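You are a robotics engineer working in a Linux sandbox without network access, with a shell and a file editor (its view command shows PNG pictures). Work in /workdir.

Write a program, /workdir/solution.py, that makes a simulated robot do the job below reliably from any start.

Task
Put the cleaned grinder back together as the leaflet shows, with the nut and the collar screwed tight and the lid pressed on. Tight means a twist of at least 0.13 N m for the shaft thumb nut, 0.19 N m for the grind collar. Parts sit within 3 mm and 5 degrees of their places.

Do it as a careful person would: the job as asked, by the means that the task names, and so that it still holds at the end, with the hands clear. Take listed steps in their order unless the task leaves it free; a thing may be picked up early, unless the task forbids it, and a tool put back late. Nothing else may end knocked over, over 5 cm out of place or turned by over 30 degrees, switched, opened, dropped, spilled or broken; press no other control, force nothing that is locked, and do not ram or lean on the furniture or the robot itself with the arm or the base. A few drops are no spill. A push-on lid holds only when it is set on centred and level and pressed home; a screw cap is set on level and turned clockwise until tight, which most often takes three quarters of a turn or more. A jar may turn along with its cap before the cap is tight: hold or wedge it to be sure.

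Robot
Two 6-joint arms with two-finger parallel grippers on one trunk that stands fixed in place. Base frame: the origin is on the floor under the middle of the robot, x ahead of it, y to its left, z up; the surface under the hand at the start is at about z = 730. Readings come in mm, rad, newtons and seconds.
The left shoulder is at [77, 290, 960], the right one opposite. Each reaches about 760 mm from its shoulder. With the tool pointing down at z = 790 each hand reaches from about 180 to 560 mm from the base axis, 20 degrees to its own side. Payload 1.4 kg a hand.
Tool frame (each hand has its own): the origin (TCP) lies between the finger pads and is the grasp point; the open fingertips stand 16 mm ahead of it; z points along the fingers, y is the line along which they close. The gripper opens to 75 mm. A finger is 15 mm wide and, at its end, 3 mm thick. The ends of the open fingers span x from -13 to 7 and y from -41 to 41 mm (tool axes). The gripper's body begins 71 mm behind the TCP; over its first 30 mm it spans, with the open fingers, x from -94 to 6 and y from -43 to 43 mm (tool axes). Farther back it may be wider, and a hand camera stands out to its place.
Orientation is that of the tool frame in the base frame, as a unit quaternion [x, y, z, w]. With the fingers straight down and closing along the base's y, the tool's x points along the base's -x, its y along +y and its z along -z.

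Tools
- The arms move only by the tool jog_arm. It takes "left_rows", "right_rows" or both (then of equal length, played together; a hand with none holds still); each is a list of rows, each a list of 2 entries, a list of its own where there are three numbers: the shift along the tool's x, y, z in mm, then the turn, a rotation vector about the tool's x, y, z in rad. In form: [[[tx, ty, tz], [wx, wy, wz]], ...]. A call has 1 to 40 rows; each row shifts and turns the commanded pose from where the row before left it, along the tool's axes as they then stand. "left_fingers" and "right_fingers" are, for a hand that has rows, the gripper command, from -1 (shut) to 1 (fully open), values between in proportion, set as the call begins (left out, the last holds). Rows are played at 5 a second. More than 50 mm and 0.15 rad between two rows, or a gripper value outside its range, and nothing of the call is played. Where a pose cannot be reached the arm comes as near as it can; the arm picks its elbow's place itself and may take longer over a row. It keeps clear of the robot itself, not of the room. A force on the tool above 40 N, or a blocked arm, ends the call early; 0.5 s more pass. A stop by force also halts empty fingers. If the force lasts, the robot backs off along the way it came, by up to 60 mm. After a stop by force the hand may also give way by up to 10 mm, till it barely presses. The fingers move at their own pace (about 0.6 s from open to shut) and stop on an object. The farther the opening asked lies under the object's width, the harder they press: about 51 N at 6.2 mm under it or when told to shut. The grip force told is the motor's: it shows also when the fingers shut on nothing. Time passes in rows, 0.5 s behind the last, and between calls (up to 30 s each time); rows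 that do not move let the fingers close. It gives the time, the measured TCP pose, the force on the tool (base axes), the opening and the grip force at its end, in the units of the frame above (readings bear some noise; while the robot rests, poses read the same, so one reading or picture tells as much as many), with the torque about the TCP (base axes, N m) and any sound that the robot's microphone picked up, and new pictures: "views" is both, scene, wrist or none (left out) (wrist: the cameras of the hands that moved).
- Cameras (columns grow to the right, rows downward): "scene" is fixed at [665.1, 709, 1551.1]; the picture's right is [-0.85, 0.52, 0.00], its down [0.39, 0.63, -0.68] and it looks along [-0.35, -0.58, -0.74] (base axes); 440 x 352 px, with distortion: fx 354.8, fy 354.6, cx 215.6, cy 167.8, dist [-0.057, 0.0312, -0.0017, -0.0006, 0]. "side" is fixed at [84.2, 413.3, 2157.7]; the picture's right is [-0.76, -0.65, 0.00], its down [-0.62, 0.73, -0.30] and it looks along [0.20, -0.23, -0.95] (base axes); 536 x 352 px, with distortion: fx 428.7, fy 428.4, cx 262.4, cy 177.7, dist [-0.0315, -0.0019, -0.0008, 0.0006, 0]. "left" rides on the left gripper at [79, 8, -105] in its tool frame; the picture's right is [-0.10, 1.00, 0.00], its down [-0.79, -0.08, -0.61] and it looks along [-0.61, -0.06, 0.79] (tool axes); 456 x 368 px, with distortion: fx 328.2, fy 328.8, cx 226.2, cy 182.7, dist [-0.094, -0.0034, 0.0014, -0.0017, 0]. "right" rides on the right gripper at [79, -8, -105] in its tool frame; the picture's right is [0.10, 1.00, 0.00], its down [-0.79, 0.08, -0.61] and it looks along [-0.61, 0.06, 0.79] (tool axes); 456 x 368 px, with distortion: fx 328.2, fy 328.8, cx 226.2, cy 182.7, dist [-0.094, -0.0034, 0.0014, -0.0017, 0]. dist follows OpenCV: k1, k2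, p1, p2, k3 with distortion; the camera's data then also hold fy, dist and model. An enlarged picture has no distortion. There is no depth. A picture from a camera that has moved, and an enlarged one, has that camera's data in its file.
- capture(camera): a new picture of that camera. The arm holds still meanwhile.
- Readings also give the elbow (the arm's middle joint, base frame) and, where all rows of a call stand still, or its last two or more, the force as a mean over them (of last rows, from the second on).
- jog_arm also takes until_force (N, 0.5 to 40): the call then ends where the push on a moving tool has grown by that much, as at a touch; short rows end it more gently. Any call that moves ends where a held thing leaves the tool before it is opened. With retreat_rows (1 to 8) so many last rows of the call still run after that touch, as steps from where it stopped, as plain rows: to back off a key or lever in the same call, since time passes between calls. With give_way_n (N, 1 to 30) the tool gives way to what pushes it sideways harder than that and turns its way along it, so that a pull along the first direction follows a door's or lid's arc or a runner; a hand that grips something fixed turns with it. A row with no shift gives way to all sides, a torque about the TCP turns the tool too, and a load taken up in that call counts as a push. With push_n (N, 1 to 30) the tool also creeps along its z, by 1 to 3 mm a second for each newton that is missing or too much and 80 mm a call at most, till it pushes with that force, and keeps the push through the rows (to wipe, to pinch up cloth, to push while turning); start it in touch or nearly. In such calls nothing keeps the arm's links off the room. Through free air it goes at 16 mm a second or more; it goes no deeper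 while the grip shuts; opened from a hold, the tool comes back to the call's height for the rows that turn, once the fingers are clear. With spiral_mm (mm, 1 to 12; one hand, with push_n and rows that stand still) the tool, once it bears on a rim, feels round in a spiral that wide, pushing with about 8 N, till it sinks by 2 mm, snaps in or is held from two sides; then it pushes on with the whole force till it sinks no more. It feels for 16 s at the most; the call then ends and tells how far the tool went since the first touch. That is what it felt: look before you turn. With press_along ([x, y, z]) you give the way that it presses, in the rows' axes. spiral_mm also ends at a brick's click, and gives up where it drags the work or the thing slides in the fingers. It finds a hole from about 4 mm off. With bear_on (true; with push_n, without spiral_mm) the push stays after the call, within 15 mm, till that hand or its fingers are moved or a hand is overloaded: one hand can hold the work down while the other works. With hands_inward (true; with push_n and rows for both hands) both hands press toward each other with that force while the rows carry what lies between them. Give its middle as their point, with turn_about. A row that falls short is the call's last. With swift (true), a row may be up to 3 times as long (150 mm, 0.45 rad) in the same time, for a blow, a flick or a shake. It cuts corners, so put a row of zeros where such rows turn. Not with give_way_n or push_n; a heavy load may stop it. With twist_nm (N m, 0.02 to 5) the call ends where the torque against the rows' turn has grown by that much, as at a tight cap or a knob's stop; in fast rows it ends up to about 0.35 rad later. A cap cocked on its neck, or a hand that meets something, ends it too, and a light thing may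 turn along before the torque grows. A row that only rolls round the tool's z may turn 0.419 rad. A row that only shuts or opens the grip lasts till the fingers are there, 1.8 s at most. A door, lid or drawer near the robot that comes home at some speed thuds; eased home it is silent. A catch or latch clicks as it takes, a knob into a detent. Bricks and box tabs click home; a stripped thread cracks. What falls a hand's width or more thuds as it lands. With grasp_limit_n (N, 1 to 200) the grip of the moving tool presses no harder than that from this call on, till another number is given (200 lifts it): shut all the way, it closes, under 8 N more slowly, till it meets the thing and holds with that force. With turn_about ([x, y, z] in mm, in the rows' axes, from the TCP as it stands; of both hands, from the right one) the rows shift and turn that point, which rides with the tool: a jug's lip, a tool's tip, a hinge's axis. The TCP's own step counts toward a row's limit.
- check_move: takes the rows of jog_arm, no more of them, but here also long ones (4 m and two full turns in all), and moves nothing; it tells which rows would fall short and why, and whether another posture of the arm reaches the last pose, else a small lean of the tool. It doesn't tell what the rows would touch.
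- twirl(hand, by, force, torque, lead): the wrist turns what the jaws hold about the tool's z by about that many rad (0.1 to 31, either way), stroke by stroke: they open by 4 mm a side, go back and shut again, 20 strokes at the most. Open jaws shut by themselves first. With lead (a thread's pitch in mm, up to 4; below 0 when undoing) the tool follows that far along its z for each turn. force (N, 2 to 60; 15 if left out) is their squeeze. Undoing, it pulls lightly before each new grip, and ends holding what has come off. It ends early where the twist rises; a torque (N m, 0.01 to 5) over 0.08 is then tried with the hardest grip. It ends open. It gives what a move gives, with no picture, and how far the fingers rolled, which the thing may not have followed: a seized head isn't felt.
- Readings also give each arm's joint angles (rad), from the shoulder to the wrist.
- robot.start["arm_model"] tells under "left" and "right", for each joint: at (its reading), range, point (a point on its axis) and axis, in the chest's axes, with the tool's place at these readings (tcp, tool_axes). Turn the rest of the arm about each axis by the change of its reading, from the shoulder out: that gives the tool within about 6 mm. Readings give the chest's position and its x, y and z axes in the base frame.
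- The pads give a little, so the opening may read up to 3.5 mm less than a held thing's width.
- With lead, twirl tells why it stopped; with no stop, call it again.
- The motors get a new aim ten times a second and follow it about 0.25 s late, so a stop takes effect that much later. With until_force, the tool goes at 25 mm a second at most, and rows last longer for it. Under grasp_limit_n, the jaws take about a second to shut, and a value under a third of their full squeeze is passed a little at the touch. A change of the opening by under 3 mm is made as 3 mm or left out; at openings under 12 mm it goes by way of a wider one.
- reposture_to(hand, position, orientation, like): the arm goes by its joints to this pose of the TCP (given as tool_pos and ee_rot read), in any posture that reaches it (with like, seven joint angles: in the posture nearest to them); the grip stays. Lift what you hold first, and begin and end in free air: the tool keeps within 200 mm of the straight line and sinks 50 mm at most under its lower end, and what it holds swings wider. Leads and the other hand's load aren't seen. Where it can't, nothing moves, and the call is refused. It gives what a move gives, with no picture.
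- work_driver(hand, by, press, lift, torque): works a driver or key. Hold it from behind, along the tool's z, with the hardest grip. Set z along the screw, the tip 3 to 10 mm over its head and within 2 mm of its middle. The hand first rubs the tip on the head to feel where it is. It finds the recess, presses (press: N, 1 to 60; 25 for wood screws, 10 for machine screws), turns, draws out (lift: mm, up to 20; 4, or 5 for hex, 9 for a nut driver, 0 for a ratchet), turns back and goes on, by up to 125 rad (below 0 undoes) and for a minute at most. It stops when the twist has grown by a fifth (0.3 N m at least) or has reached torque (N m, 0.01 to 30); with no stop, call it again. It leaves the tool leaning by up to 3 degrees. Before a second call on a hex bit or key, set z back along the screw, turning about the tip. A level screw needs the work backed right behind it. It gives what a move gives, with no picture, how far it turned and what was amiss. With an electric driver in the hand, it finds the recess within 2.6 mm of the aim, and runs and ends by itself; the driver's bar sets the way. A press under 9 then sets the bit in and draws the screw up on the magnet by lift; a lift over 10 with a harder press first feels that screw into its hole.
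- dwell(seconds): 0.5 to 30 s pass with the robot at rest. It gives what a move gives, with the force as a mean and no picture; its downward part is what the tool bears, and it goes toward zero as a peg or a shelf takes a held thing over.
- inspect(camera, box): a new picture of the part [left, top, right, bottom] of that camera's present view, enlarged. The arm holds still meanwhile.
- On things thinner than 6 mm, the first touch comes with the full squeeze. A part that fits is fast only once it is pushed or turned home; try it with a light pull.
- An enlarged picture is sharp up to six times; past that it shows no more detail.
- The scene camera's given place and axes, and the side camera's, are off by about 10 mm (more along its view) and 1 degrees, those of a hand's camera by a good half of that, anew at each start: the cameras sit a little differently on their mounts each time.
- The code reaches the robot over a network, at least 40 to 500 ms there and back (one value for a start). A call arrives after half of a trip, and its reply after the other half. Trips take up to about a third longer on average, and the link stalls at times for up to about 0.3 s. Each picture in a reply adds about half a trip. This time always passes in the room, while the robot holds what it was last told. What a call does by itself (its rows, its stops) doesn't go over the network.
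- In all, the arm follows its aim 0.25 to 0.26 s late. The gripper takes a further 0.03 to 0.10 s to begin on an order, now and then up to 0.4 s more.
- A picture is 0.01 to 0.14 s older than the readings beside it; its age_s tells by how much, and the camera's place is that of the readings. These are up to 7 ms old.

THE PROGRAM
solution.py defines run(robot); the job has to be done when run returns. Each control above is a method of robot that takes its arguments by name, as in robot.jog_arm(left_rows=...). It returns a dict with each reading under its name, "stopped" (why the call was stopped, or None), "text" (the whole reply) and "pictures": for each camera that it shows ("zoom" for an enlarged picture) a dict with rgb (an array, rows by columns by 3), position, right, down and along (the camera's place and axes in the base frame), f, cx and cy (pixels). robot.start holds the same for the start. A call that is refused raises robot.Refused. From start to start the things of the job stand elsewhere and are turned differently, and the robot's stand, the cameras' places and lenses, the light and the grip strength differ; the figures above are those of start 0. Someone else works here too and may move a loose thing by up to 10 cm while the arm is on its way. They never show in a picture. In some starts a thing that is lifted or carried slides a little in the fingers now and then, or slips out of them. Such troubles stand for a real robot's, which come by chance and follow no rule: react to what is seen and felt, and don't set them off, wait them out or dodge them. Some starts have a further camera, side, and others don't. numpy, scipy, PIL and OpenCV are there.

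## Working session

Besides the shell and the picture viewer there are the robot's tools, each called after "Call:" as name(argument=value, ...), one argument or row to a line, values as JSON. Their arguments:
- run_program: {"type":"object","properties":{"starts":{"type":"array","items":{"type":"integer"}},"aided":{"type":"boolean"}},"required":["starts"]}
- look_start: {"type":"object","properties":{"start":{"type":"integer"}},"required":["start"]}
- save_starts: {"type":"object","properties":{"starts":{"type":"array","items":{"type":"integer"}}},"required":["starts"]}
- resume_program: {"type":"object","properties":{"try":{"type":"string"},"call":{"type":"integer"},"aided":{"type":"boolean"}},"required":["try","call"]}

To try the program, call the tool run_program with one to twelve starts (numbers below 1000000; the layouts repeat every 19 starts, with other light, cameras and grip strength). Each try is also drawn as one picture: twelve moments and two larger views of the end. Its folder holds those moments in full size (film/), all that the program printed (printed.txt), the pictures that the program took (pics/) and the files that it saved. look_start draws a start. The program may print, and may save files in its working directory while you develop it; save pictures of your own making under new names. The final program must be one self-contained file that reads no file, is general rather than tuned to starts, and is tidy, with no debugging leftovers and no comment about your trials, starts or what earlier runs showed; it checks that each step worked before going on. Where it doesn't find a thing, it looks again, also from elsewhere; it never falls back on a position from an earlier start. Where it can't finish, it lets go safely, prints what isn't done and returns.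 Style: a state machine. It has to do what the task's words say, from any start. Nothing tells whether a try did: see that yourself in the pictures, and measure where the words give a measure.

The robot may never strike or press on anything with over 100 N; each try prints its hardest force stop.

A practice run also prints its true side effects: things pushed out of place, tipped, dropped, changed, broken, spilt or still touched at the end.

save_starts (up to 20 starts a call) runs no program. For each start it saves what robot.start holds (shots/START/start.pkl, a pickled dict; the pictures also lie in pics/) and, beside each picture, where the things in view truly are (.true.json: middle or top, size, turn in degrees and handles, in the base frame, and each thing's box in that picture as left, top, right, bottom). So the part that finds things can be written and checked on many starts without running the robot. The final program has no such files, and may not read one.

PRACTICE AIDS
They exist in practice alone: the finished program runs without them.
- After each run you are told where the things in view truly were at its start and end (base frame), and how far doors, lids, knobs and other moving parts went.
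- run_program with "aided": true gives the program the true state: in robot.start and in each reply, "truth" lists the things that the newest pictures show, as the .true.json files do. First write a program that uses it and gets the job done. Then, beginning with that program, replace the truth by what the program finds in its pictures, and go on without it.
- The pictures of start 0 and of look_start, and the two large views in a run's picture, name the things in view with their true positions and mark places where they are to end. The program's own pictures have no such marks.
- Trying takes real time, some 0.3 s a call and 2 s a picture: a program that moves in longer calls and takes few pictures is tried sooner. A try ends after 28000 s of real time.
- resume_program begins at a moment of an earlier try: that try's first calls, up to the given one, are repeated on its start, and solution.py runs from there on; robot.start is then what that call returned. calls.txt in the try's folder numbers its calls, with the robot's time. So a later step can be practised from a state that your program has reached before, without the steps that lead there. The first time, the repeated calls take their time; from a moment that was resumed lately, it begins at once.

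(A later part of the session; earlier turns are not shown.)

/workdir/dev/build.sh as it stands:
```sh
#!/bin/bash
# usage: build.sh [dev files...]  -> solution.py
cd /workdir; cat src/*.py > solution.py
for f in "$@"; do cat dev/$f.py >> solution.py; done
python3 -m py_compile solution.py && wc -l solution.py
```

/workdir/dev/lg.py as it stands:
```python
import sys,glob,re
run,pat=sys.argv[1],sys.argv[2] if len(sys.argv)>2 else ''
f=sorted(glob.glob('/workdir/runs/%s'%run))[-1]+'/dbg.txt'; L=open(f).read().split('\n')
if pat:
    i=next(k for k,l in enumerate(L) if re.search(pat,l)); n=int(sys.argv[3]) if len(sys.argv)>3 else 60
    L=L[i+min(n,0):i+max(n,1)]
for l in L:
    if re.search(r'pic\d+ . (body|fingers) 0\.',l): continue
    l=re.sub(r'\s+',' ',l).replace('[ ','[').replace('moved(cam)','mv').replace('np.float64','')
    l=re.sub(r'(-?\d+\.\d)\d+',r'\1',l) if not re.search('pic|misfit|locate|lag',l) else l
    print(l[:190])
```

```bash
cd /workdir && cat dev/e_job.py dev/e_common.py; for s in 0 1 7 8 10 12 17 18 15 21; do echo "== $s"; grep -h -i "setback" runs/048_start$s/dbg.txt | cut -c1-140; done
```

```text
LIMIT = 5400
STOP_AFTER = None; SAVE_SEARCH = False
traced(Finder, 'locate', lambda s, f, t, kind, *a: '%s %.2f shown %.1f at %s %.1fs' % (kind, f.merit, f.shown, f.place, t))
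traced(Finder, 'peer', lambda s, v, t, place, *a: '%s %s %s' % (place, v and v.arm.side, stamp()))
traced(Fitter, 'misfit', lambda s, r, t, part: '%.2f true %s' % (r, true_rel(s, part.kind)))
traced(Fitter, 'confirm', lambda s, r, t, *a: '%s' % r)
ALL = {}
_pan = Bench.panorama
def pan(self, arm):
    v = _pan(self, arm); DBG['pan'] = DBG.get('pan', 0) + 1; os.makedirs('pan', exist_ok=True)
    cv2.imwrite('pan/%02d.jpg' % DBG['pan'], v.rgb[::-1, ::-1, ::-1], [1, 92])
    return v
Bench.panorama = pan
def true_rel(b, kind):
    T = DBG['truth'] or []
    for t in T:
        if t['name'] == NAMES['body']: DBG['tb'] = t
    tb = DBG.get('tb')
    if not tb: return ''
    R = spin(z=(tb['yaw'] - 90) * DEG)[:3, :3] if tb['tilt'] < 1 else b.body.frame[:3, :3]; S = SHAPES[kind]
    return [(np.round((np.array(t['centre']) - tb['centre']) @ R + (38.7, 0, 87 - (S.low[2] + S.high[2]) / 2), 1).tolist(), t['tilt']) for t in T if t['name'] == NAMES[kind] and norm(np.subtract(t['centre'], tb['centre'])[:2]) < 90]
def dump(b, path):
    try:
        with open(path, 'wb') as h: Pk(h).dump(b)
    except Exception as e: print('DUMP FAILED', e)
def staged(name):
    f = getattr(Job, name)
    def g(self):
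        print('== %s %s %s' % (name, self.part and self.part.kind, stamp()))
        if name == 'choose':
            dump(self, 'cp_%02d.pkl' % len(self.done))
            print('CHECKPOINT', len(self.done), 'call', DBG['calls'] + DBG.get('base', 0))
            if STOP_AFTER is not None and len(self.done) >= STOP_AFTER: return None
        if name == 'search' and not self.part and SAVE_SEARCH:
            dump(self, 'search.pkl')
        if name in ('give_up', 'finish'): say(name, len(self.done), stamp())
        return f(self)
    setattr(Job, name, g)
for name in 'look_over search choose fetch draw_out lay_aside seat check tighten press_lid verify recover give_up finish'.split(): staged(name)
_meet = Job.meet
def meet(self, setback, state):
    say('! %s: %s %s' % (self.part and self.part.kind, str(setback)[:90], stamp())); print(''.join(traceback.format_tb(setback.__traceback__)[2:][-3:])[:700])
    DBG['sb'] = DBG.get('sb', 0) + 1
    if DBG['sb'] < 25:
        dump(self, 'sb_%02d.pkl' % DBG['sb'])
    print('SETBACK', DBG['sb'], 'call', DBG['calls'] + DBG.get('base', 0))
    return _meet(self, setback, state)
traced(Arm, 'objection', lambda s, r, t, path: '%s %s' % (s.side, r[:120]) if r else None)
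traced(Bench, 'go', lambda s, r, t, arm, *a: '%s %s %.1fs' % (arm.side, r, t) if t > 3 or not r else None)
Job.meet = meet
def work(robot): Job(robot).run()

LIMIT = 600
class Timeout(BaseException): pass
def watchdog(seconds):
    import threading, signal, sys
    def hard():
        print('WATCHDOG hard exit'); sys.stdout.flush(); os._exit(3)
    t = threading.Timer(seconds + 60, hard); t.daemon = True; t.start()
    try:
        def h(*a): raise Timeout()
        signal.signal(signal.SIGALRM, h); signal.alarm(int(seconds))
    except ValueError: print('no alarm')
    return t
def run(robot):
    t = watchdog(LIMIT); robot = Spy(robot)
    try: work(robot)
    except (Exception, Timeout): print(traceback.format_exc()); say(traceback.format_exc().split('\n')[-2][:200])
    save_log(); say(stamp()); t.cancel()
== 0
SETBACK 1 call 148
Setback: the sweeper is not where it was.
== 1
    raise Setback(f"no room to draw the {arm.load.kind} away")
SETBACK 1 call 125
Setback: no room to draw the chute away.
SETBACK 2 call 141
Setback: the chute is not where it was.
SETBACK 3 call 545
Setback: the spring is not where it was.
    raise Setback(f"the fingers missed the {part.kind}") if part.holder else Lost(part)
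SETBACK 4 call 564
Setback: the spring is not where it was.
    raise Setback(f"the {part.kind} does not go in")
SETBACK 5 call 708
Setback: the spring does not go in.
    raise Setback(f"the {self.side} arm was stopped: {reply['stopped'] or 'out of reach'}")
SETBACK 6 call 731
Setback: the right arm was stopped: stopped in row 2 (right hand): the held thing left the tool; the commanded pose is now the measured one.
    raise Setback(f"the {part.kind} does not go in")
SETBACK 7 call 978
Setback: the spring does not go in.
    raise Setback(f"the {self.side} arm was stopped: {reply['stopped'] or 'out of reach'}")
SETBACK 8 call 1076
Setback: the left arm was stopped: stopped in row 6 (left hand): the held thing left the tool; the commanded pose is now the measured one.
    raise Setback(f"the {self.side} arm was stopped: {reply['stopped'] or 'out of reach'}")
SETBACK 9 call 1291
Setback: the right arm was stopped: out of reach.
SETBACK 10 call 1366
Setback: the bellows is not where it was.
== 7
SETBACK 1 call 468
Setback: the spring is not where it was.
== 8
    raise Setback(f"the {self.side} arm was stopped: {reply['stopped'] or 'out of reach'}")
SETBACK 1 call 922
Setback: the left arm was stopped: stopped in row 5 (left hand): the held thing left the tool; the commanded pose is now the measured one.
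== 10
SETBACK 1 call 166
Setback: the chute is not where it was.
SETBACK 2 call 194
Setback: the chute is not where it was.
SETBACK 3 call 208
Setback: the chute is not where it was.
SETBACK 4 call 220
Setback: the chute is not where it was.
SETBACK 5 call 237
Setback: the chute is not where it was.
SETBACK 6 call 249
Setback: the chute is not where it was.
SETBACK 7 call 261
Setback: the chute is not where it was.
SETBACK 8 call 273
Setback: the chute is not where it was.
SETBACK 9 call 286
Setback: the chute is not where it was.
SETBACK 10 call 298
Setback: the chute is not where it was.
== 12
    raise Setback(f"the {self.side} arm was stopped: {reply['stopped'] or 'out of reach'}")
SETBACK 1 call 125
Setback: the right arm was stopped: stopped in row 5 (right hand): the held thing left the tool; the commanded pose is now the measured one.
SETBACK 2 call 914
Setback: the hopper is not where it was.
== 17
    raise Setback(f"the {part.kind} cannot be seated as it is held")
SETBACK 1 call 741
Setback: the spring cannot be seated as it is held.
    raise Setback(f"the {self.side} arm cannot reach there")
SETBACK 2 call 797
Setback: the left arm cannot reach there.
== 18
    raise Setback(f"the {part.kind} does not go in")
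SETBACK 1 call 173
Setback: the cup does not go in.
    raise Setback(f"the {self.side} arm was stopped: {reply['stopped'] or 'out of reach'}")
SETBACK 2 call 666
Setback: the left arm was stopped: stopped in row 4 (left hand): the held thing left the tool; the commanded pose is now the measured one.
== 15
SETBACK 1 call 715
Setback: the guard is not where it was.
== 21
    raise Setback(f"the {part.kind} does not go in")
SETBACK 1 call 579
Setback: the spring does not go in.
SETBACK 2 call 667
Setback: the spring is not where it was.
    raise Setback(f"the {self.side} arm was stopped: {reply['stopped'] or 'out of reach'}")
SETBACK 3 call 927
Setback: the right arm was stopped: stopped in row 5 (right hand): the held thing left the tool; the commanded pose is now the measured one.
```

```bash
cd /workdir && python dev/lg.py 048_start21 'SETBACK 1 ' -95 | cut -c1-170
```

```text
 advance miss [-0.2 0.3 -3.2]
 offset [0.5 -0.1 8.9 ] tilt 0.2
 wiggle miss [0.8 -0.2 -0.6]
 offset [-1.1 -0.1 8.5] tilt 0.8
 wiggle miss [0.8 -0.2 -1.1]
 offset [-1.2 -0.0 8.7 ] tilt 1.0
 pic89 r spring 0.69/29 mv [-0.5 0.3 -0. ] err [-0.5 -0.3 1.7] tilt 3.0/1
 pic90 l spring 0.79/48 mv [-0. -0.1 0. ] err [0.4 0.5 1.1] tilt 2.8/1
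 offset [-0.3 0.8 8.3] tilt 1.2
 pic91 r spring 0.79/30 mv [-0.2 0.2 0.1] err [-0.4 -0.5 2.2] tilt 2.8/1
 glide miss [-1.3 -1.9 1.4] bias [-0.8 -2.1 0.2]
 pic92 r spring 0.68/26 mv [-0.1 0. -0. ] err [0.2 0.5 1.6] tilt 3.8/1
 pic93 l spring 0.68/32 mv [-0. -0.2 0. ] err [0.5 1. 0.5] tilt 3.9/1
 glide miss [1.2 2.0 -0.5] bias [-0.2 -1.0 -0.0]
 pic94 r spring 0.76/25 mv [0.2 0.6 0.1] err [0.7 -0.1 2. ] tilt 4.0/1
 pic95 l spring 0.66/50 mv [-0.1 -0. -0. ] err [0.9 0.4 1.6] tilt 3.9/1
 glide miss [0.6 0.8 -1. ] bias [0.0 -0.7 -0.4]
 offset [0.0 -1.0 13.2] tilt 0.2
 advance miss [1.8 1.2 -3.3 ]
 offset [-0.7 -1.9 9.1 ] tilt 0.1
 wiggle miss [0.4 -0.5 -1.1]
 offset [-1.0 0.3 9.2] tilt 1.1
 wiggle miss [0.5 -0.2 -0.8]
 offset [-0.9 -0.0 9.1] tilt 0.8
 pic96 r spring 0.72/23 mv [-0.3 0.3 0. ] err [0.6 -0.2 2.2] tilt 3.5/1
 pic97 l spring 0.62/44 mv [0. 0. 0.] err [1.5 0.4 1.9] tilt 3.6/1
 offset [-0.2 0.9 9.1] tilt 0.4
 pic98 r spring 0.71/28 mv [0.1 0.1 0. ] err [0.8 0.2 2.4] tilt 3.4/1
 glide miss [-0.5 0.6 0.1] bias [-0.3 -0.2 -0.3]
 pic99 r spring 0.72/30 mv [-0.2 -0.5 0.1] err [-0.5 -0.3 2.4] tilt 4.0/0
 pic100 l spring 0.76/43 mv [-0.1 -0.3 -0. ] err [0.6 0.7 1.2] tilt 3.9/0
 glide miss [2.9 1.5 -0.0] bias [1.0 0.5 -0.3]
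 pic101 r spring 0.77/23 mv [0. 0.4 0.1] err [-1. -0.7 1.4] tilt 3.9/0
 pic102 l spring 0.76/49 mv [-0. -0.1 0. ] err [0.6 0.4 0.9] tilt 3.6/0
 glide miss [0.5 -0.3 -0.0] bias [1.3 0.3 -0.3]
 offset [-0.6 0.0 12.2] tilt 0.1
 advance miss [0.5 0.0 -3.6]
 offset [-0.1 -0.3 9.4] tilt 0.2
 wiggle miss [0.2 -0.3 -0.6]
 offset [-0.7 0.3 9.0] tilt 0.9
 wiggle miss [1.4 0.4 -0.7]
 offset [-1.2 -0.9 8.8] tilt 0.6
 pic103 r spring 0.74/29 mv [-0.2 0.6 -0. ] err [-0.2 0.3 2.2] tilt 2.9/1
 pic104 l spring 0.76/45 mv [-0.1 -0.5 0. ] err [1.3 1.4 1.6] tilt 3.1/1
 offset [-0.5 0.8 8.8 ] tilt 1.1
 pic105 r spring 0.72/32 mv [0. -0.4 -0.1] err [-0. -0.4 2.2] tilt 2.7/1
 glide miss [-0.4 -1.4 1. ] bias [0.9 -0.7 0.4]
 pic106 r spring 0.70/30 mv [-0.2 0.2 -0.1] err [-0.4 -1. 2.3] tilt 4.4/1
 pic107 l spring 0.77/32 mv [-0.1 -0.2 0. ] err [0.9 0.4 1.2] tilt 4.3/1
 glide miss [0.2 -0.4 -0.5] bias [1.0 -1. 0.1]
 offset [-0.5 0.2 12.7] tilt 0.4
 advance miss [0.4 0.2 -3.2]
 offset [-0.1 -0.4 8.9] tilt 0.3
 wiggle miss [0.8 0.3 -0.6]
 offset [-0.7 -0.7 8.6] tilt 0.5
 wiggle miss [0.1 -0.3 -0.9]
 offset [-0.6 0.2 8.5] tilt 0.8
 advance miss [0.4 -0.2 -3.7]
 offset [-0.5 0.1 8.3] tilt 0.8
 wiggle miss [-0.0 -0.7 -1.4]
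 offset [-0.5 0.6 8.7] tilt 0.6
 wiggle miss [0.4 -0.2 -0.8]
 offset [-0.8 0.1 8.6] tilt 0.9
 pic108 r spring 0.77/24 mv [0.1 0.1 0. ] err [-0.4 0.1 1.5] tilt 2.8/1
 pic109 l spring 0.78/43 mv [-0.1 -0.1 0. ] err [0.4 0.7 1.4] tilt 2.1/1
 offset [-0.6 1.0 8.6] tilt 1.8
 pic110 r spring 0.76/31 mv [-0. 0. 0.] err [0.1 0.4 2.1] tilt 2.1/1
! spring: the spring does not go in [c579 t964 r1883]
 File "solution.py", line 2835, in seat
 seat = self.insert(arm, part)
 File "solution.py", line 2112, in insert
 raise Setback(f"the {part.kind} does not go in")

SETBACK 1 call 579
```

```bash
cd /workdir && cat dev/dbg.py | cut -c1-260; python dev/lg.py 048_start21 'SETBACK 1 ' 75 | cut -c1-170
```

```text
# ======== debugging hooks (not part of the final program)
import pickle, time, os, traceback
np.set_printoptions(precision=2, suppress=True, linewidth=200)
NAMES = {"body": "blue grinder body", "cup": "catch cup", "chute": "grinder chute", "sweeper": "brass sweeper", "cone": "cone burr", "spacer": "white spacer", "nut": "shaft thumb nut", "spring": "carrier spring", "carrier": "red burr carrier", "ring": "ring bu
DBG = dict(n=0, truth=None, calls=0, t=0, log=[], t0=time.time(), text=False)
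_print = print
def print(*a):
    with open('dbg.txt', 'a') as f: _print(*a, file=f)
def say(*a): print(*a); _print(*a)
class Spy:
    def __init__(s, r): s._r = r; s.start = r.start; s.Refused = r.Refused; DBG['truth'] = r.start.get('truth'); DBG['last'] = r.start
    def __getattr__(s, name):
        f = getattr(s._r, name)
        def call(**k):
            DBG['calls'] += 1
            o = f(**k); DBG['t'] = o.get('time', DBG['t']); DBG['last'] = o
            if o.get('truth'): DBG['truth'] = o['truth']
            extra = [l for l in o['text'].split('\n') if l.strip() and not l.startswith(('left_', 'right_', 'chest', 'time', 'picture', 'truth', 'left joints allow', 'right joints allow'))]
            if name not in ('inspect', 'capture', 'check_move') and (extra and DBG['text'] or o.get('stopped') or any(w in o['text'] for w in ('sound', 'reach', 'thud', 'click', 'crack'))):
                print('   [%d %s]' % (DBG['calls'], name), ' | '.join(extra)[:400], 'STOP:%s' % o['stopped'] if o.get('stopped') else '')
            return o
        return call
def stamp(): return '[c%d t%.0f r%.0f]' % (DBG['calls'], DBG['t'], time.time() - DBG['t0'])
def truth_err(thing):
    if not DBG['truth'] or thing.kind not in NAMES: return ''
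    ts = [t for t in DBG['truth'] if t['name'] == NAMES[thing.kind]]
    if not ts: return 'no truth'
    m = apply(thing.frame, (38.7, 0, 87)) if thing.kind == 'body' else thing.middle
    t = min(ts, key=lambda t: norm(m - t['centre']))
    return 'err %s tilt %.1f/%s' % (np.round(m - t['centre'], 1), angle_between(thing.frame[:3, 2], UP) / DEG, t.get('tilt'))
def jpg(v):
    if not hasattr(v, 'jpg'): v.jpg = cv2.imencode('.jpg', v.rgb, [1, 96])[1]
    return v.jpg
def mark(view, shape, frame, covers, colour):
    if not hasattr(view, 'canvas'):
        view.canvas = cv2.resize(np.ascontiguousarray(view.rgb[..., ::-1]), None, fx=1.5, fy=1.5, interpolation=cv2.INTER_CUBIC); DBG['n'] += 1; view.n = DBG['n']; view.label = ''
    p, _ = view.edges(shape, frame, covers)
    for u in view.project(apply(frame, p)): cv2.circle(view.canvas, tuple(((u + 0.5) * 24 - 8).astype(int)), 12, colour, -1, cv2.LINE_AA, 4)
def flush(view, label):
    view.label += ' ' + label
    im = np.ascontiguousarray(view.canvas[::-1, ::-1] if getattr(view, 'flip', True) else view.canvas).copy(); cv2.putText(im, '%d%s' % (view.n, view.label), (3, 20), 0, 0.7, (0, 255, 255), 2)
    os.makedirs('dbg', exist_ok=True); cv2.imwrite('dbg/%03d.jpg' % view.n, im, [1, 90])
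_fit = Bench.fit
def fit_dbg(self, view, camera, thing, shape=None, covers=None, **k):
    if hasattr(view, "hands") or thing.kind == "board": return _fit(self, view, camera, thing, shape, covers, **k)
    before = thing.frame; rel0 = inverse(camera.frame) @ before
    r = _fit(self, view, camera, thing, shape, covers, **k)
    view.frame = camera.frame
    mark(view, shape or thing.shape, thing.frame, self.covers(thing) if covers is None else covers, (0, 255, 0) if r else (0, 0, 255))
    flush(view, '%s:%s' % (thing.kind, '%.2f' % r.score if r else 'X'))
    c = (shape or thing.shape).points.mean(axis=0) if thing.kind != 'body' else np.array([0, 0, 150.])
    d = apply(inverse(camera.frame) @ thing.frame, c) - apply(rel0, c)
    print('   pic%d %s %s %s moved(cam) %s %s' % (view.n, getattr(camera.holder, 'side', 'scene')[0], thing.kind, '%.2f/%d' % (r.score, r.count) if r else 'FAIL', np.round(d, 1), truth_err(thing)))
    DBG['log'].append(dict(n=view.n, kind=thing.kind, pic=dict(jpg=jpg(view), f=view.f, cx=view.middle[0], cy=view.middle[1], position=view.eye.copy(), right=view.frame[:3, 0], down=view.frame[:3, 1], along=view.frame[:3, 2]), frame=thing.frame, ok=bool(r), ha
    return r
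Bench.fit = fit_dbg
def shot(bench, arm, points=None, spare=10, label='shot'):
    v = bench.snap(arm, points, spare); mark(v, Shape(), np.eye(4), (), (0, 0, 0)); flush(v, label); print('   pic%d %s' % (v.n, label))
    DBG['log'].append(dict(n=v.n, kind=label, pic=dict(jpg=jpg(v), f=v.f, cx=v.middle[0], cy=v.middle[1], position=v.eye.copy(), right=v.frame[:3, 0], down=v.frame[:3, 1], along=v.frame[:3, 2]), hands=[(a.gap, a.frame) for a in bench.arms], things=[(t.kind, t.
    return v
def save_log(): pickle.dump(DBG['log'], open('log.pkl', 'wb'))
def from_truth(bench, truth):
    out = {}
    for t in truth:
        kind = [k for k, n in NAMES.items() if n == t['name']]
        if not kind: continue
        kind = kind[0]; S = SHAPES[kind]; tl = 0.002 if t['tilt'] < 1 else 0.3
        if kind == 'body': F = shift(*t['centre']) @ spin(z=(t['yaw'] - 90) * DEG) @ shift(-38.7, 0, -87); sp = [5, 5, .3 if t['tilt'] < 1 else 5, tl / 3, tl / 3, 0.03]
        else:
            F = shift(*t['centre']) @ spin(z=t['yaw'] * DEG) @ shift(z=-(S.low[2] + S.high[2]) / 2); sp = [4, 4, .3 if t['tilt'] < 1 else 3, tl, tl, 0.5]
        th = bench.add(kind, F, sp); out.setdefault(kind, []).append(th)
        if kind == 'spacer' and abs(t['centre'][2] - 750) < 1: out['board'] = [bench.add('board', shift(t['centre'][0] + 20, t['centre'][1] - 375, 740), [3, 3, .1, .001, .001, .01])]
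    return out
def traced(cls, name, show):
    f = getattr(cls, name)
    def g(self, *a, **k):
        t = time.process_time(); r = f(self, *a, **k); x = show(self, r, time.process_time() - t, *a, **k)
        if x is not None: print('   ' + name, x)
        return r
    setattr(cls, name, g)
traced(Arm, 'glide', lambda s, r, t, goal, way, gain, **k: 'miss %s bias %s' % (goal[:3, 3] - s.frame[:3, 3], s.bias))
traced(Arm, 'advance', lambda s, r, t, goal, *a, **k: 'miss %s' % (goal[:3, 3] - s.frame[:3, 3]))
traced(Arm, 'wiggle', lambda s, r, t, goal, *a, **k: 'miss %s' % (goal[:3, 3] - s.frame[:3, 3]))
traced(Arm, 'settle', lambda s, r, t, goal, *a, **k: 'miss %s bias %s' % (goal[:3, 3] - s.frame[:3, 3], s.bias))
traced(Arm, 'grip', lambda s, r, t, *a, **k: '%s -> %.1f read-aim %s' % (a, s.gap, s.told[:3, 3] - s.aim[:3, 3]))
def once(x):
    if x != DBG.get('once'): DBG['once'] = x; return x
traced(Fitter, 'offset', lambda s, r, t, *a: once('%s tilt %.1f' % (r[0], r[1] / DEG)))
traced(Planner, 'plan_grasp', lambda s, g, t, part, F, *a: None if norm(F - part.frame) > 1e-6 else '%.1fs %s' % (t, g and (g.arm.side, round(float(g.cost), 2), float(g.width), float(g.opening), 'pitch %.0f/%.0f' % (angle_between((F @ g.local)[:3, 2], -UP) / D
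class Pk(pickle.Pickler):
    def persistent_id(s, o): return 'robot' if isinstance(o, Spy) else (('trunk' if o is SHAPES['trunk'] else 'hand') + '!') if isinstance(o, Shape) else o.__name__ if isinstance(o, type) and globals().get(o.__name__) is o else None
def checkpoint(b, tag):
    with open('cp_%s.pkl' % tag, 'wb') as f: Pk(f).dump(b)
    say('CHECKPOINT', tag, 'call', DBG['calls'], stamp())
def restore(robot, path):
    class U(pickle.Unpickler):
        def persistent_load(s, p): return robot if p == 'robot' else SHAPES['trunk'] if p == 'trunk!' else hand_shape(0) if p == 'hand!' else globals()[p]
    return U(open(path, 'rb')).load()
traced(Fastener, 'lag', lambda s, r, t, arm: once('%.2f F %s gap %.1f' % (r / DEG, arm.force, arm.gap)))
traced(Fastener, 'plan_strokes', lambda s, r, t, part: '%.1fs %s pitch %.0f range %.2f' % (t, r[0].side, angle_between(r[1][:3, 2], -UP) / DEG, r[2][0] - r[2][1]))
traced(Fastener, 'turn', lambda s, r, t, arm, part, local, angles, heights, *a, **k: '%s %s %s pad %s bias %s %s' % (np.array(angles), np.array(heights), a, apply(inverse(s.body.frame) @ arm.frame, PAD), arm.bias, truth_of(part.kind)))
def truth_of(kind): return [(t['centre'], t['yaw'], t['tilt']) for t in DBG['truth'] or [] if t['name'] == NAMES[kind]]
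traced(Arm, 'lean', lambda s, r, t, point, force: 'ask %s F %s z %.1f' % (force, s.force, s.frame[2, 3]) if point is TIP else None)
traced(Fastener, 'press', lambda s, r, t, *a: 'done')
traced(Planner, 'plan_tug', lambda s, r, t, *a: '%s %.1fs' % (r, t))
traced(Planner, 'stages', lambda s, r, t, *a: '%s %.1fs' % ({tuple(np.round(k, 1).tolist()): v[0] for k, v in r.items()}, t))
traced(Fitter, 'set_down', lambda s, r, t, part: 'at %s up %s %.1fs' % (part.middle, part.frame[2, :3], t))
SETBACK 1 call 579
Setback: the spring does not go in.
== recover spring [c579 t964 r1883]
== lay_aside spring [c582 t969 r1887]
 stages {(0.0, 0.0, 1.0): 0.0, (1.0, 0.0, 0.0): 15.0, (-1.0, 0.0, 0.0): 45.0} 1.1s
 pic111 l spring 0.71/60 mv [-0. -0.5 -0. ] err [0.7 2.9 -0.7] tilt 0.9/1
 glide miss [-0.1 -0.7 -1.6] bias [0. 0. 0.]
 advance miss [-0.2 0.1 -1.6 ]
 grip (14.3,) -> 14.3 read-aim [0.3 0.9 0.3 ]
 set_down at [519.4 -3.8 746.9] up [0. 0. 1.] 3.0s
== fetch spring [c590 t983 r1904]
 plan_grasp 1.6s ('left', 2.7, 9.0, 23.0, 'pitch 35/35', 'pad [2.3 -0.6 15.2]')
 pic112 l spring 0.63/98 mv [1.3 -0.1 -0.1] err [0.2 2.1 -0. ] tilt 0.0/0
 plan_grasp 0.0s ('left', 2.7, 9.0, 23.0, 'pitch 35/35', 'pad [2.3 -0.6 15.2]')
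 grip (np.int64(23),) -> 23.3 read-aim [-0.5 0.7 1.8]
 grip (np.int64(23),) -> 23.3 read-aim [-0.3 -0.1 1.6]
 settle miss [0.5 1.2 -0.7] bias [0.3 -0.3 -0.9]
 pic113 l spring 0.66/98 mv [-0.5 -0.4 -0. ] err [-0. 1.9 -0.1] tilt 0.0/0
 grip (np.int64(14),) -> 14.3 read-aim [0.6 -0.2 3.0]
 grip (np.int64(14),) -> 14.3 read-aim [-0.1 -0.8 2.4]
 settle miss [0.6 1.4 -0.4] bias [-0.1 0.0 -1.9]
 grip (0, 20) -> 8.5 read-aim [0.3 -1.1 2.5]
== seat spring [c603 t998 r1916]
 pic114 l spring 0.67/62 mv [-0.1 0.5 0.1] err [1. 1.4 1. ] tilt 3.4/3
 pic115 r spring 0.82/67 mv [-0. -0.1 -0.1] err [1. 1.2 1. ] tilt 3.5/3
 glide miss [0.9 -0.3 -0.4] bias [0.7 -0.2 -0.3]
 pic116 r spring 0.78/37 mv [-1.1 0.9 0.2] err [0.7 0.1 0.7] tilt 3.8/4
 pic117 l spring 0.67/51 mv [-0. -0. -0.] err [1.7 1.2 0.2] tilt 3.8/4
 glide miss [-0.4 -1.5 -0.6 ] bias [0.5 -1.0 -0.6]
 glide miss [0.3 -0.8 1.9] bias [0.6 -1.3 0.1]
 offset [-0.7 -0.6 10.3] tilt 0.1
 advance miss [1.0 0.0 -0.5]
 offset [0.3 -1.1 6.3] tilt 0.3
 advance miss [0.9 -0.2 -1.6]
 offset [0.0 -0.9 6.2] tilt 0.3
 pic118 r spring 0.74/13 mv [0.2 0.1 0. ] err [-0.2 -0.1 0.7] tilt 3.2/3
 pic119 l spring 0.68/45 mv [-0.3 0.1 0.1] err [1.1 0.8 0.2] tilt 2.6/3
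 offset [-1.3 -0.3 5.8] tilt 1.3
 grip (14.5,) -> 14.4 read-aim [-0.2 0.4 0.9]
== check spring [c620 t1020 r1944]
 pic120 l spring 0.68/56 mv [-0.8 -0.1 0.1] err [1.7 1. 0.2] tilt 4.9/4
 pic121 r spring 0.74/56 mv [0.1 -0.3 -0.1] err [1.5 0.8 -0.1] tilt 5.4/4
 confirm True
 offset [-0.1 -0.6 -0.3] tilt 1.6
 misfit 0.15 true [([-33.2, -0.4, 130.3], 4)]
 misfit 0.15 true [([-33.2, -0.4, 130.3], 4)]
The spring is in its place.
== choose None [c622 t1020 r1946]
CHECKPOINT 7 call 622
== fetch spring [c622 t1020 r1946]
 plan_grasp 1.1s ('left', 2.3, 9.0, 23.0, 'pitch 35/35', 'pad [2.3 -0.6 15.2]')
 pic122 l spring 0.66/98 mv [1.6 -0.3 -0.1] err [1.2 1.2 -0.1] tilt 0.1/0
 plan_grasp 0.0s ('left', 2.3, 9.0, 23.0, 'pitch 35/35', 'pad [2.1 -1.2 15.2]')
 pic123 l spring 0.65/98 mv [-0. -0.2 -0.1] err [1.2 1.2 -0.1] tilt 0.1/0
 plan_grasp 0.0s ('left', 2.3, 9.0, 23.0, 'pitch 35/35', 'pad [2.1 -1.2 15.2]')
 grip (np.int64(23),) -> 23.4 read-aim [1.7 -0.2 2.3]
 grip (np.int64(23),) -> 23.4 read-aim [-0. 0.3 0.4]
 settle miss [0.8 -0.4 0.7] bias [-0.8 0.0 -1.1]
 pic124 l spring 0.64/98 mv [-0.3 -0.2 -0. ] err [1.1 1.2 -0.1] tilt 0.1/0
 grip (np.int64(14),) -> 14.4 read-aim [1.9 -0.0 2.2]
 grip (np.int64(14),) -> 14.4 read-aim [1.5 -0.5 1.1]
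 settle miss [-0.0 0.6 0.5] bias [-1.3 0.1 -1.6]
 grip (0, 20) -> 8.7 read-aim [1.5 0.2 1.5]
== seat spring [c637 t1040 r1960]
 pic125 l spring 0.71/68 mv [0.2 1.2 0.1] err [1.2 0.2 0.7] tilt 3.9/4
```

```bash
cd /workdir && sed -n '/def advance/,$p' src/f_arm.py; grep -n "spring" src/c_models.py; sed -n '/^def body_shape/,/^def /p' src/c_models.py
```

```text
    def advance(self, goal, step=3.0, **options):
        """Go straight on to a pose near by, keeping the lag that the joints have."""
        count = math.ceil(gap_between(self.frame, goal)[0] / step)
        offset = goal[:3, 3] - self.frame[:3, 3]
        path = self.line(self.frame, offset, np.arange(count + 1) / count)
        self.follow(path[1:] - path[0] + self.chain.solve(self.aim), **options)

    def settle(self, goal, gaps, within):
        """Bring an empty hand to a pose near by.  Going from one gap to the other shakes the joints free of friction."""
        for _ in range(4):
            aim = shift(*self.bias) @ goal
            count = math.ceil(gap_between(self.frame, aim)[0] / 8 + 0.01)
            self.follow(self.line(aim, self.frame[:3, 3] - aim[:3, 3], np.arange(count)[::-1] / count), gaps[0])
            self.grip(gaps[1])
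            miss = goal[:3, 3] - self.frame[:3, 3]
            if norm(miss @ goal[:3, :3] * (1, 0.5, 1)) < within:
                break
            self.bias = np.clip(self.bias + 0.5 * miss, -5, 5)
            within *= 1.15

    def line_up(self, goal, way, height, within, look=lambda: None, **options):
        """Come to rest at a height over goal(), at most `within` to its side, with the joints ready to go on."""
        looked = None
        for gain in (0.8, 0.5, 0.4, 0.4):
            self.glide(shift(*(height * way)) @ goal(), way, gain, **options)
            if looked is None or gap_between(looked, self.frame)[0] > 3:
                looked = self.frame
                look()
            if norm(np.cross(goal()[:3, 3] - self.frame[:3, 3], way)) < within:
                break
            within *= 1.25

    def slide(self, offset, step=10.0, gap=None, **options):
        """Move straight by an offset in the base frame."""
        count = math.ceil(norm(offset) / step)
        path = self.line(self.frame, offset, np.arange(1, count + 1) / count)
        self.follow(path + self.LAG * np.clip((path[-1] - self.q) / 0.01, -1, 1), gap, **options)

    def wiggle(self, goal, reach, force):
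        """Press with a force at a pose while circling ever wider, till the hand sinks or truly strays by `reach`.

        What the hand ends aside by is made up for in the next wiggle.
        """
        lean, start, way = self.lean(PAD, force), self.frame[:3, 3], unit(force)

        def circle(radii):
            angles = heading(self.frame[:3, 3] - start) + 0.9 * np.arange(len(radii))
            self.follow([self.line(shift(*self.sway) @ goal, (math.cos(a), math.sin(a), 0), [r])[0] + lean
                         for a, r in zip(angles, radii)])

        for radius in (2.5, 3.7, 4.8, 6, 7):
            circle([radius] * 9)
            gone = self.frame[:3, 3] - start
            if gone @ way > 1.5 or norm(np.cross(gone, way)) > reach:
                break
        circle(np.linspace(radius, 0, 10))
        self.sway = np.clip(self.sway + 0.7 * np.cross(np.cross(way, goal[:3, 3] - self.frame[:3, 3]), way), -4, 4)

    def lean(self, point, force):
        """How far the joints are told to go on so that a point of the hand presses with a force."""
        points, axes, _ = self.chain.links(self.q)
        torques = (np.cross(apply(self.told, point) - points, force) * axes).sum(axis=1) / 1000
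        return torques * (1 / self.STIFFNESS + np.r_[0, self.SAG, 0])
189:    "spring": turned([(3.05, 0), (4.5, 0), (4.5, 14), (3.05, 14)], (1,)),
def body_shape():
    """Origin under the shaft, x toward the cup."""
    shape = Shape(1.5, TURN)
    floor, top, inner, outer = 129.8, 150.0, 29.7, 39.7
    shape.lathe([(0, floor), (4, floor), (4, 172.6), (3, 174.3), (0, 174.3)], (1, 2, 3), (1,))
    wall = [(inner, floor), (inner, top), (outer, top), (outer, floor)]
    for slot in SLOTS:
        arc = (slot + 17 * DEG, slot + 103 * DEG)
        shape.lathe(wall, (0, 1, 2), (2,), arc=arc)
        for angle in arc:
            shape.path(apply(spin(z=angle), [(r, 0, z) for r, z in wall + wall[:1]]))
        shape.lathe([(0, floor), (2.23, floor), (2.23, 138.2), (1.26, 139.2), (0, 139.2)], (1, 3), (1,),
                    centre=(35 * math.cos(slot), 35 * math.sin(slot)))
    shape.lathe([(0, 23.6), (42.4, 23.6), (42.4, 126.1), (41.3, 127.5), (41.3, floor), (0, floor)], (1, 2, 3, 4), (1,))
    shape.box((39, 54.5), (-12, 12), (98.1, 115.9))
    shape.path([(x, y, 115.9) for x, y in ((45.5, -8.8), (51.9, -8.8), (51.9, 8.8), (45.5, 8.8), (45.5, -8.8))])
    shape.lathe([(27.9, 23.6), (27.9, 25.6), (32.1, 25.6), (32.1, 23.6)], range(4), centre=(89.9, 0))
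    shape.prism(BASE_OUTLINE, 9, 23.6, levels=(9, 23.6))
    shape.box((-40, 117), (-44, 44), (0, 9), shown=False)
    return shape


def chute_shape():
```

```bash
cd /workdir && python dev/lg.py 048_start1 'SETBACK 1 ' -32 | cut -c1-170; python dev/lg.py 048_start1 'SETBACK 1 ' 42 | cut -c1-170; echo ......; python dev/lg.py 048_start1 'SETBACK 9 ' -32 | cut -c1-270
```

```text
 misfit 0.29 true [([88.9, 0.4, 24.0], 0)]
 misfit 0.29 true [([88.9, 0.4, 24.0], 0)]
The cup is in its place.
== choose None [c107 t175 r372]
CHECKPOINT 1 call 107
== fetch chute [c107 t175 r372]
 plan_grasp 0.1s None
 stages {(0.4, 0.0, 0.9): 0.0, (1, 0, 0): 15.0, (0, 1, 0): 30.0, (0, -1, 0): 0.0, (0, 0, -1): 15.0} 1.9s
 plan_grasp 0.1s None
== draw_out chute [c107 t175 r375]
 plan_grasp 0.2s ('left', 5.6, 37.0, 51.0, 'pitch 48/34', 'pad [-8.2 -0.0 35.6 ]')
 plan_grasp 0.1s ('left', 5.6, 31.0, 45.0, 'pitch 48/34', 'pad [-1.9 0.7 37.9]')
 grip (np.int64(45),) -> 45.1 read-aim [-0.1 0.0 2.7]
 grip (np.int64(45),) -> 45.1 read-aim [0.4 0.0 -0. ]
 settle miss [-0.2 0.3 1.3] bias [-0.1 -0.5 -1.4]
 pic14 l chute 0.69/399 mv [2.6 -1.3 -0.5] err [-0.8 1.6 0.1] tilt 22.5/23
 grip (np.int64(36),) -> 36.0 read-aim [1.3 -0.9 2.6]
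 grip (np.int64(36),) -> 36.0 read-aim [0.6 -1.0 -0.0]
 grip (np.int64(36),) -> 36.0 read-aim [-0.3 -0.9 -2.0]
 grip (np.int64(36),) -> 36.0 read-aim [0.0 -1.8 0.5]
 settle miss [0.2 1.3 -1.0] bias [-0.0 0.9 0.5]
 grip (0, 200) -> 20.6 read-aim [1.7 -2.2 4.0]
! chute: no room to draw the chute away [c125 t204 r397]
 File "solution.py", line 1982, in tug
 arm.slide(self.plan_tug(arm))
 ~~~~~~~~~~~~~^^^^^
 File "solution.py", line 3010, in g
 t = time.process_time(); r = f(self, *a, **k); x = show(self, r, time.process_time() - t, *a, **k)
 ~^^^^^^^^^^^^^^^
 File "solution.py", line 1857, in plan_tug
 raise Setback(f"no room to draw the {arm.load.kind} away")

SETBACK 1 call 125
SETBACK 1 call 125
Setback: no room to draw the chute away.
== recover chute [c125 t204 r397]
== lay_aside chute [c128 t209 r401]
 stages {(0.4, 0.0, 0.9): 0.0, (1, 0, 0): 15.0, (0, 1, 0): 30.0, (0, -1, 0): 0.0, (0, 0, -1): 15.0} 0.4s
 pic15 l chute FAIL mv [0. 0. 0.] err [5. 1.7 2.6] tilt 22.5/22
 pic16 l chute FAIL mv [0. 0. 0.] err [5. 1.7 2.5] tilt 22.5/22
 pic17 l chute FAIL mv [0. 0. 0.] err [4.9 1.6 2.5] tilt 22.5/22
 glide miss [2.4 -0.5 2.0] bias [0. 0. 0.]
 advance miss [1.2 0.2 -2.9]
 grip (26.6,) -> 26.6 read-aim [-0.0 -0.1 0.1]
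 set_down at [379.7 44.6 757.0] up [0.3 0. 0.9] 9.9s
== fetch chute [c138 t232 r447]
 plan_grasp 0.1s ('right', 2.3, 21.5, 35.5, 'pitch 43/20', 'pad [-14. 0. 33.]')
 pic18 r chute FAIL mv [0. 0. 0.] err [4.7 1.7 0.1] tilt 23.0/23
! chute: the chute is not where it was [c141 t240 r453]
 File "solution.py", line 2819, in fetch
 self.take(part, grasp, onward)
 ~~~~~~~~~^^^^^^^^^^^^^^^^^^^^^
 File "solution.py", line 1959, in take
 grasp = self.close_on(part, grasp, lambda arms: self.plan_grasp(part, part.frame, arms, onward))
 File "solution.py", line 1944, in close_on
 raise Lost(part)

SETBACK 2 call 141
Setback: the chute is not where it was.
== recover chute [c141 t240 r453]
== search chute [c143 t244 r455]
 locate chute 0.00 shown 0.0 at None 0.0s
 peer [380. 45. 748.] left [c149 t253 r462]
 locate chute 0.53 shown 2.0 at [350. 15. 755.] 4.0s
 peer [350. 15. 755.] left [c154 t263 r476]
 locate chute 0.49 shown 3.6 at [390. 30. 755.] 1.4s
== fetch chute [c154 t263 r479]
 plan_grasp 0.0s ('right', 2.0, 21.5, 35.5, 'pitch 42/20', 'pad [-14. 0. 33.]')
 pic19 r chute 0.71/264 mv [-0.4 0.5 -1.3] err [-1. 1.2 1.4] tilt 21.7/23
 plan_grasp 0.0s ('right', 1.9, 21.5, 35.5, 'pitch 42/20', 'pad [-14. 0. 33.]')
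 grip ((35.5),) -> 36.0 read-aim [-0.0 3.4 3.9]
 grip ((35.5),) -> 36.0 read-aim [-1.7 1.7 1.7]
 settle miss [1.6 0.0 0.2] bias [0. -1.7 -1.9]
 pic20 r chute 0.75/294 mv [-0.5 0.3 -0.4] err [-1. 1.2 1.4] tilt 21.5/23
 grip ((26.5),) -> 26.9 read-aim [0.9 2.3 4.1 ]
......
 turn [1.3 1.7] [0 0] () pad [-0.2 0.9 179.3] bias [0.5 -1.1 0.7] [([468.0, -76.0, 904.0], -129.0, 0)]
 pic267 r collar 0.75/630 mv [0.1 -0.1 0.1] err [1.3 1.6 1.3] tilt 0.2/0
 offset [0. -0.0 -0.1] tilt 0.2
 grip (0, 35) -> 56.7 read-aim [-1.0 0.3 0.8]
 turn [1.7 1.5] [0. 0.] () pad [-0.7 -0.7 179.5] bias [0.5 -1.1 0.7] [([468.0, -76.0, 904.0], -135.0, 0)]
 lag 4.67 F [0.2 0.9 2.1] gap 56.7
 grip (67,) -> 66.8 read-aim [-0.3 0.5 -0.1]
== verify collar [c1285 t2242 r3918]
 pic268 r collar 0.77/695 mv [-0.1 -0.2 0. ] err [1.2 1.7 1.1] tilt 0.3/0
 confirm True
 offset [0.0 -0.1 -0.2] tilt 0.2
 misfit 0.09 true [([0.6, -0.3, 141.5], 0)]
The collar is in its place.
== choose None [c1286 t2242 r3919]
CHECKPOINT 12 call 1286
== fetch guard [c1286 t2242 r3919]
 objection right row 1, 2, 3 (row 1: the arm would meet the robot's body; short by 11.0 mm and 0.0 rad; no clear posture reaches the la
 objection right row 1, 2, 3 (row 1: the arm would meet the robot's body; short by 10.0 mm and 0.0 rad; no clear posture reaches the la
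 plan_grasp 0.1s ('right', 0.9, 12.4, 26.4, 'pitch 35/15', 'pad [0. 0. 22.]')
 [1291 jog_arm] right hand out of reach, approached as far as the arm can: row 18 (row 18: the arm would meet the robot's body; short by 3.0 mm and 0.0 rad) 
! guard: the right arm was stopped: out of reach [c1291 t2248 r3923]
 File "solution.py", line 3010, in g
 t = time.process_time(); r = f(self, *a, **k); x = show(self, r, time.process_time() - t, *a, **k)
 ~^^^^^^^^^^^^^^^
 File "solution.py", line 1392, in go
 arm.follow(path, gap)
 ~~~~~~~~~~^^^^^^^^^^^
 File "solution.py", line 1135, in follow
 raise Setback(f"the {self.side} arm was stopped: {reply['stopped'] or 'out of reach'}")

SETBACK 9 call 1291
```

```bash
cd /workdir && cp -r src bak/src_2155 && dev/build.sh && python dev/lint.py | grep -v "unused local" | head; dev/build.sh dbg e_common e_job x
```

```text
2939 solution.py
stored never loaded set()
unknown attrs set()
longest line 144
3139 solution.py
```

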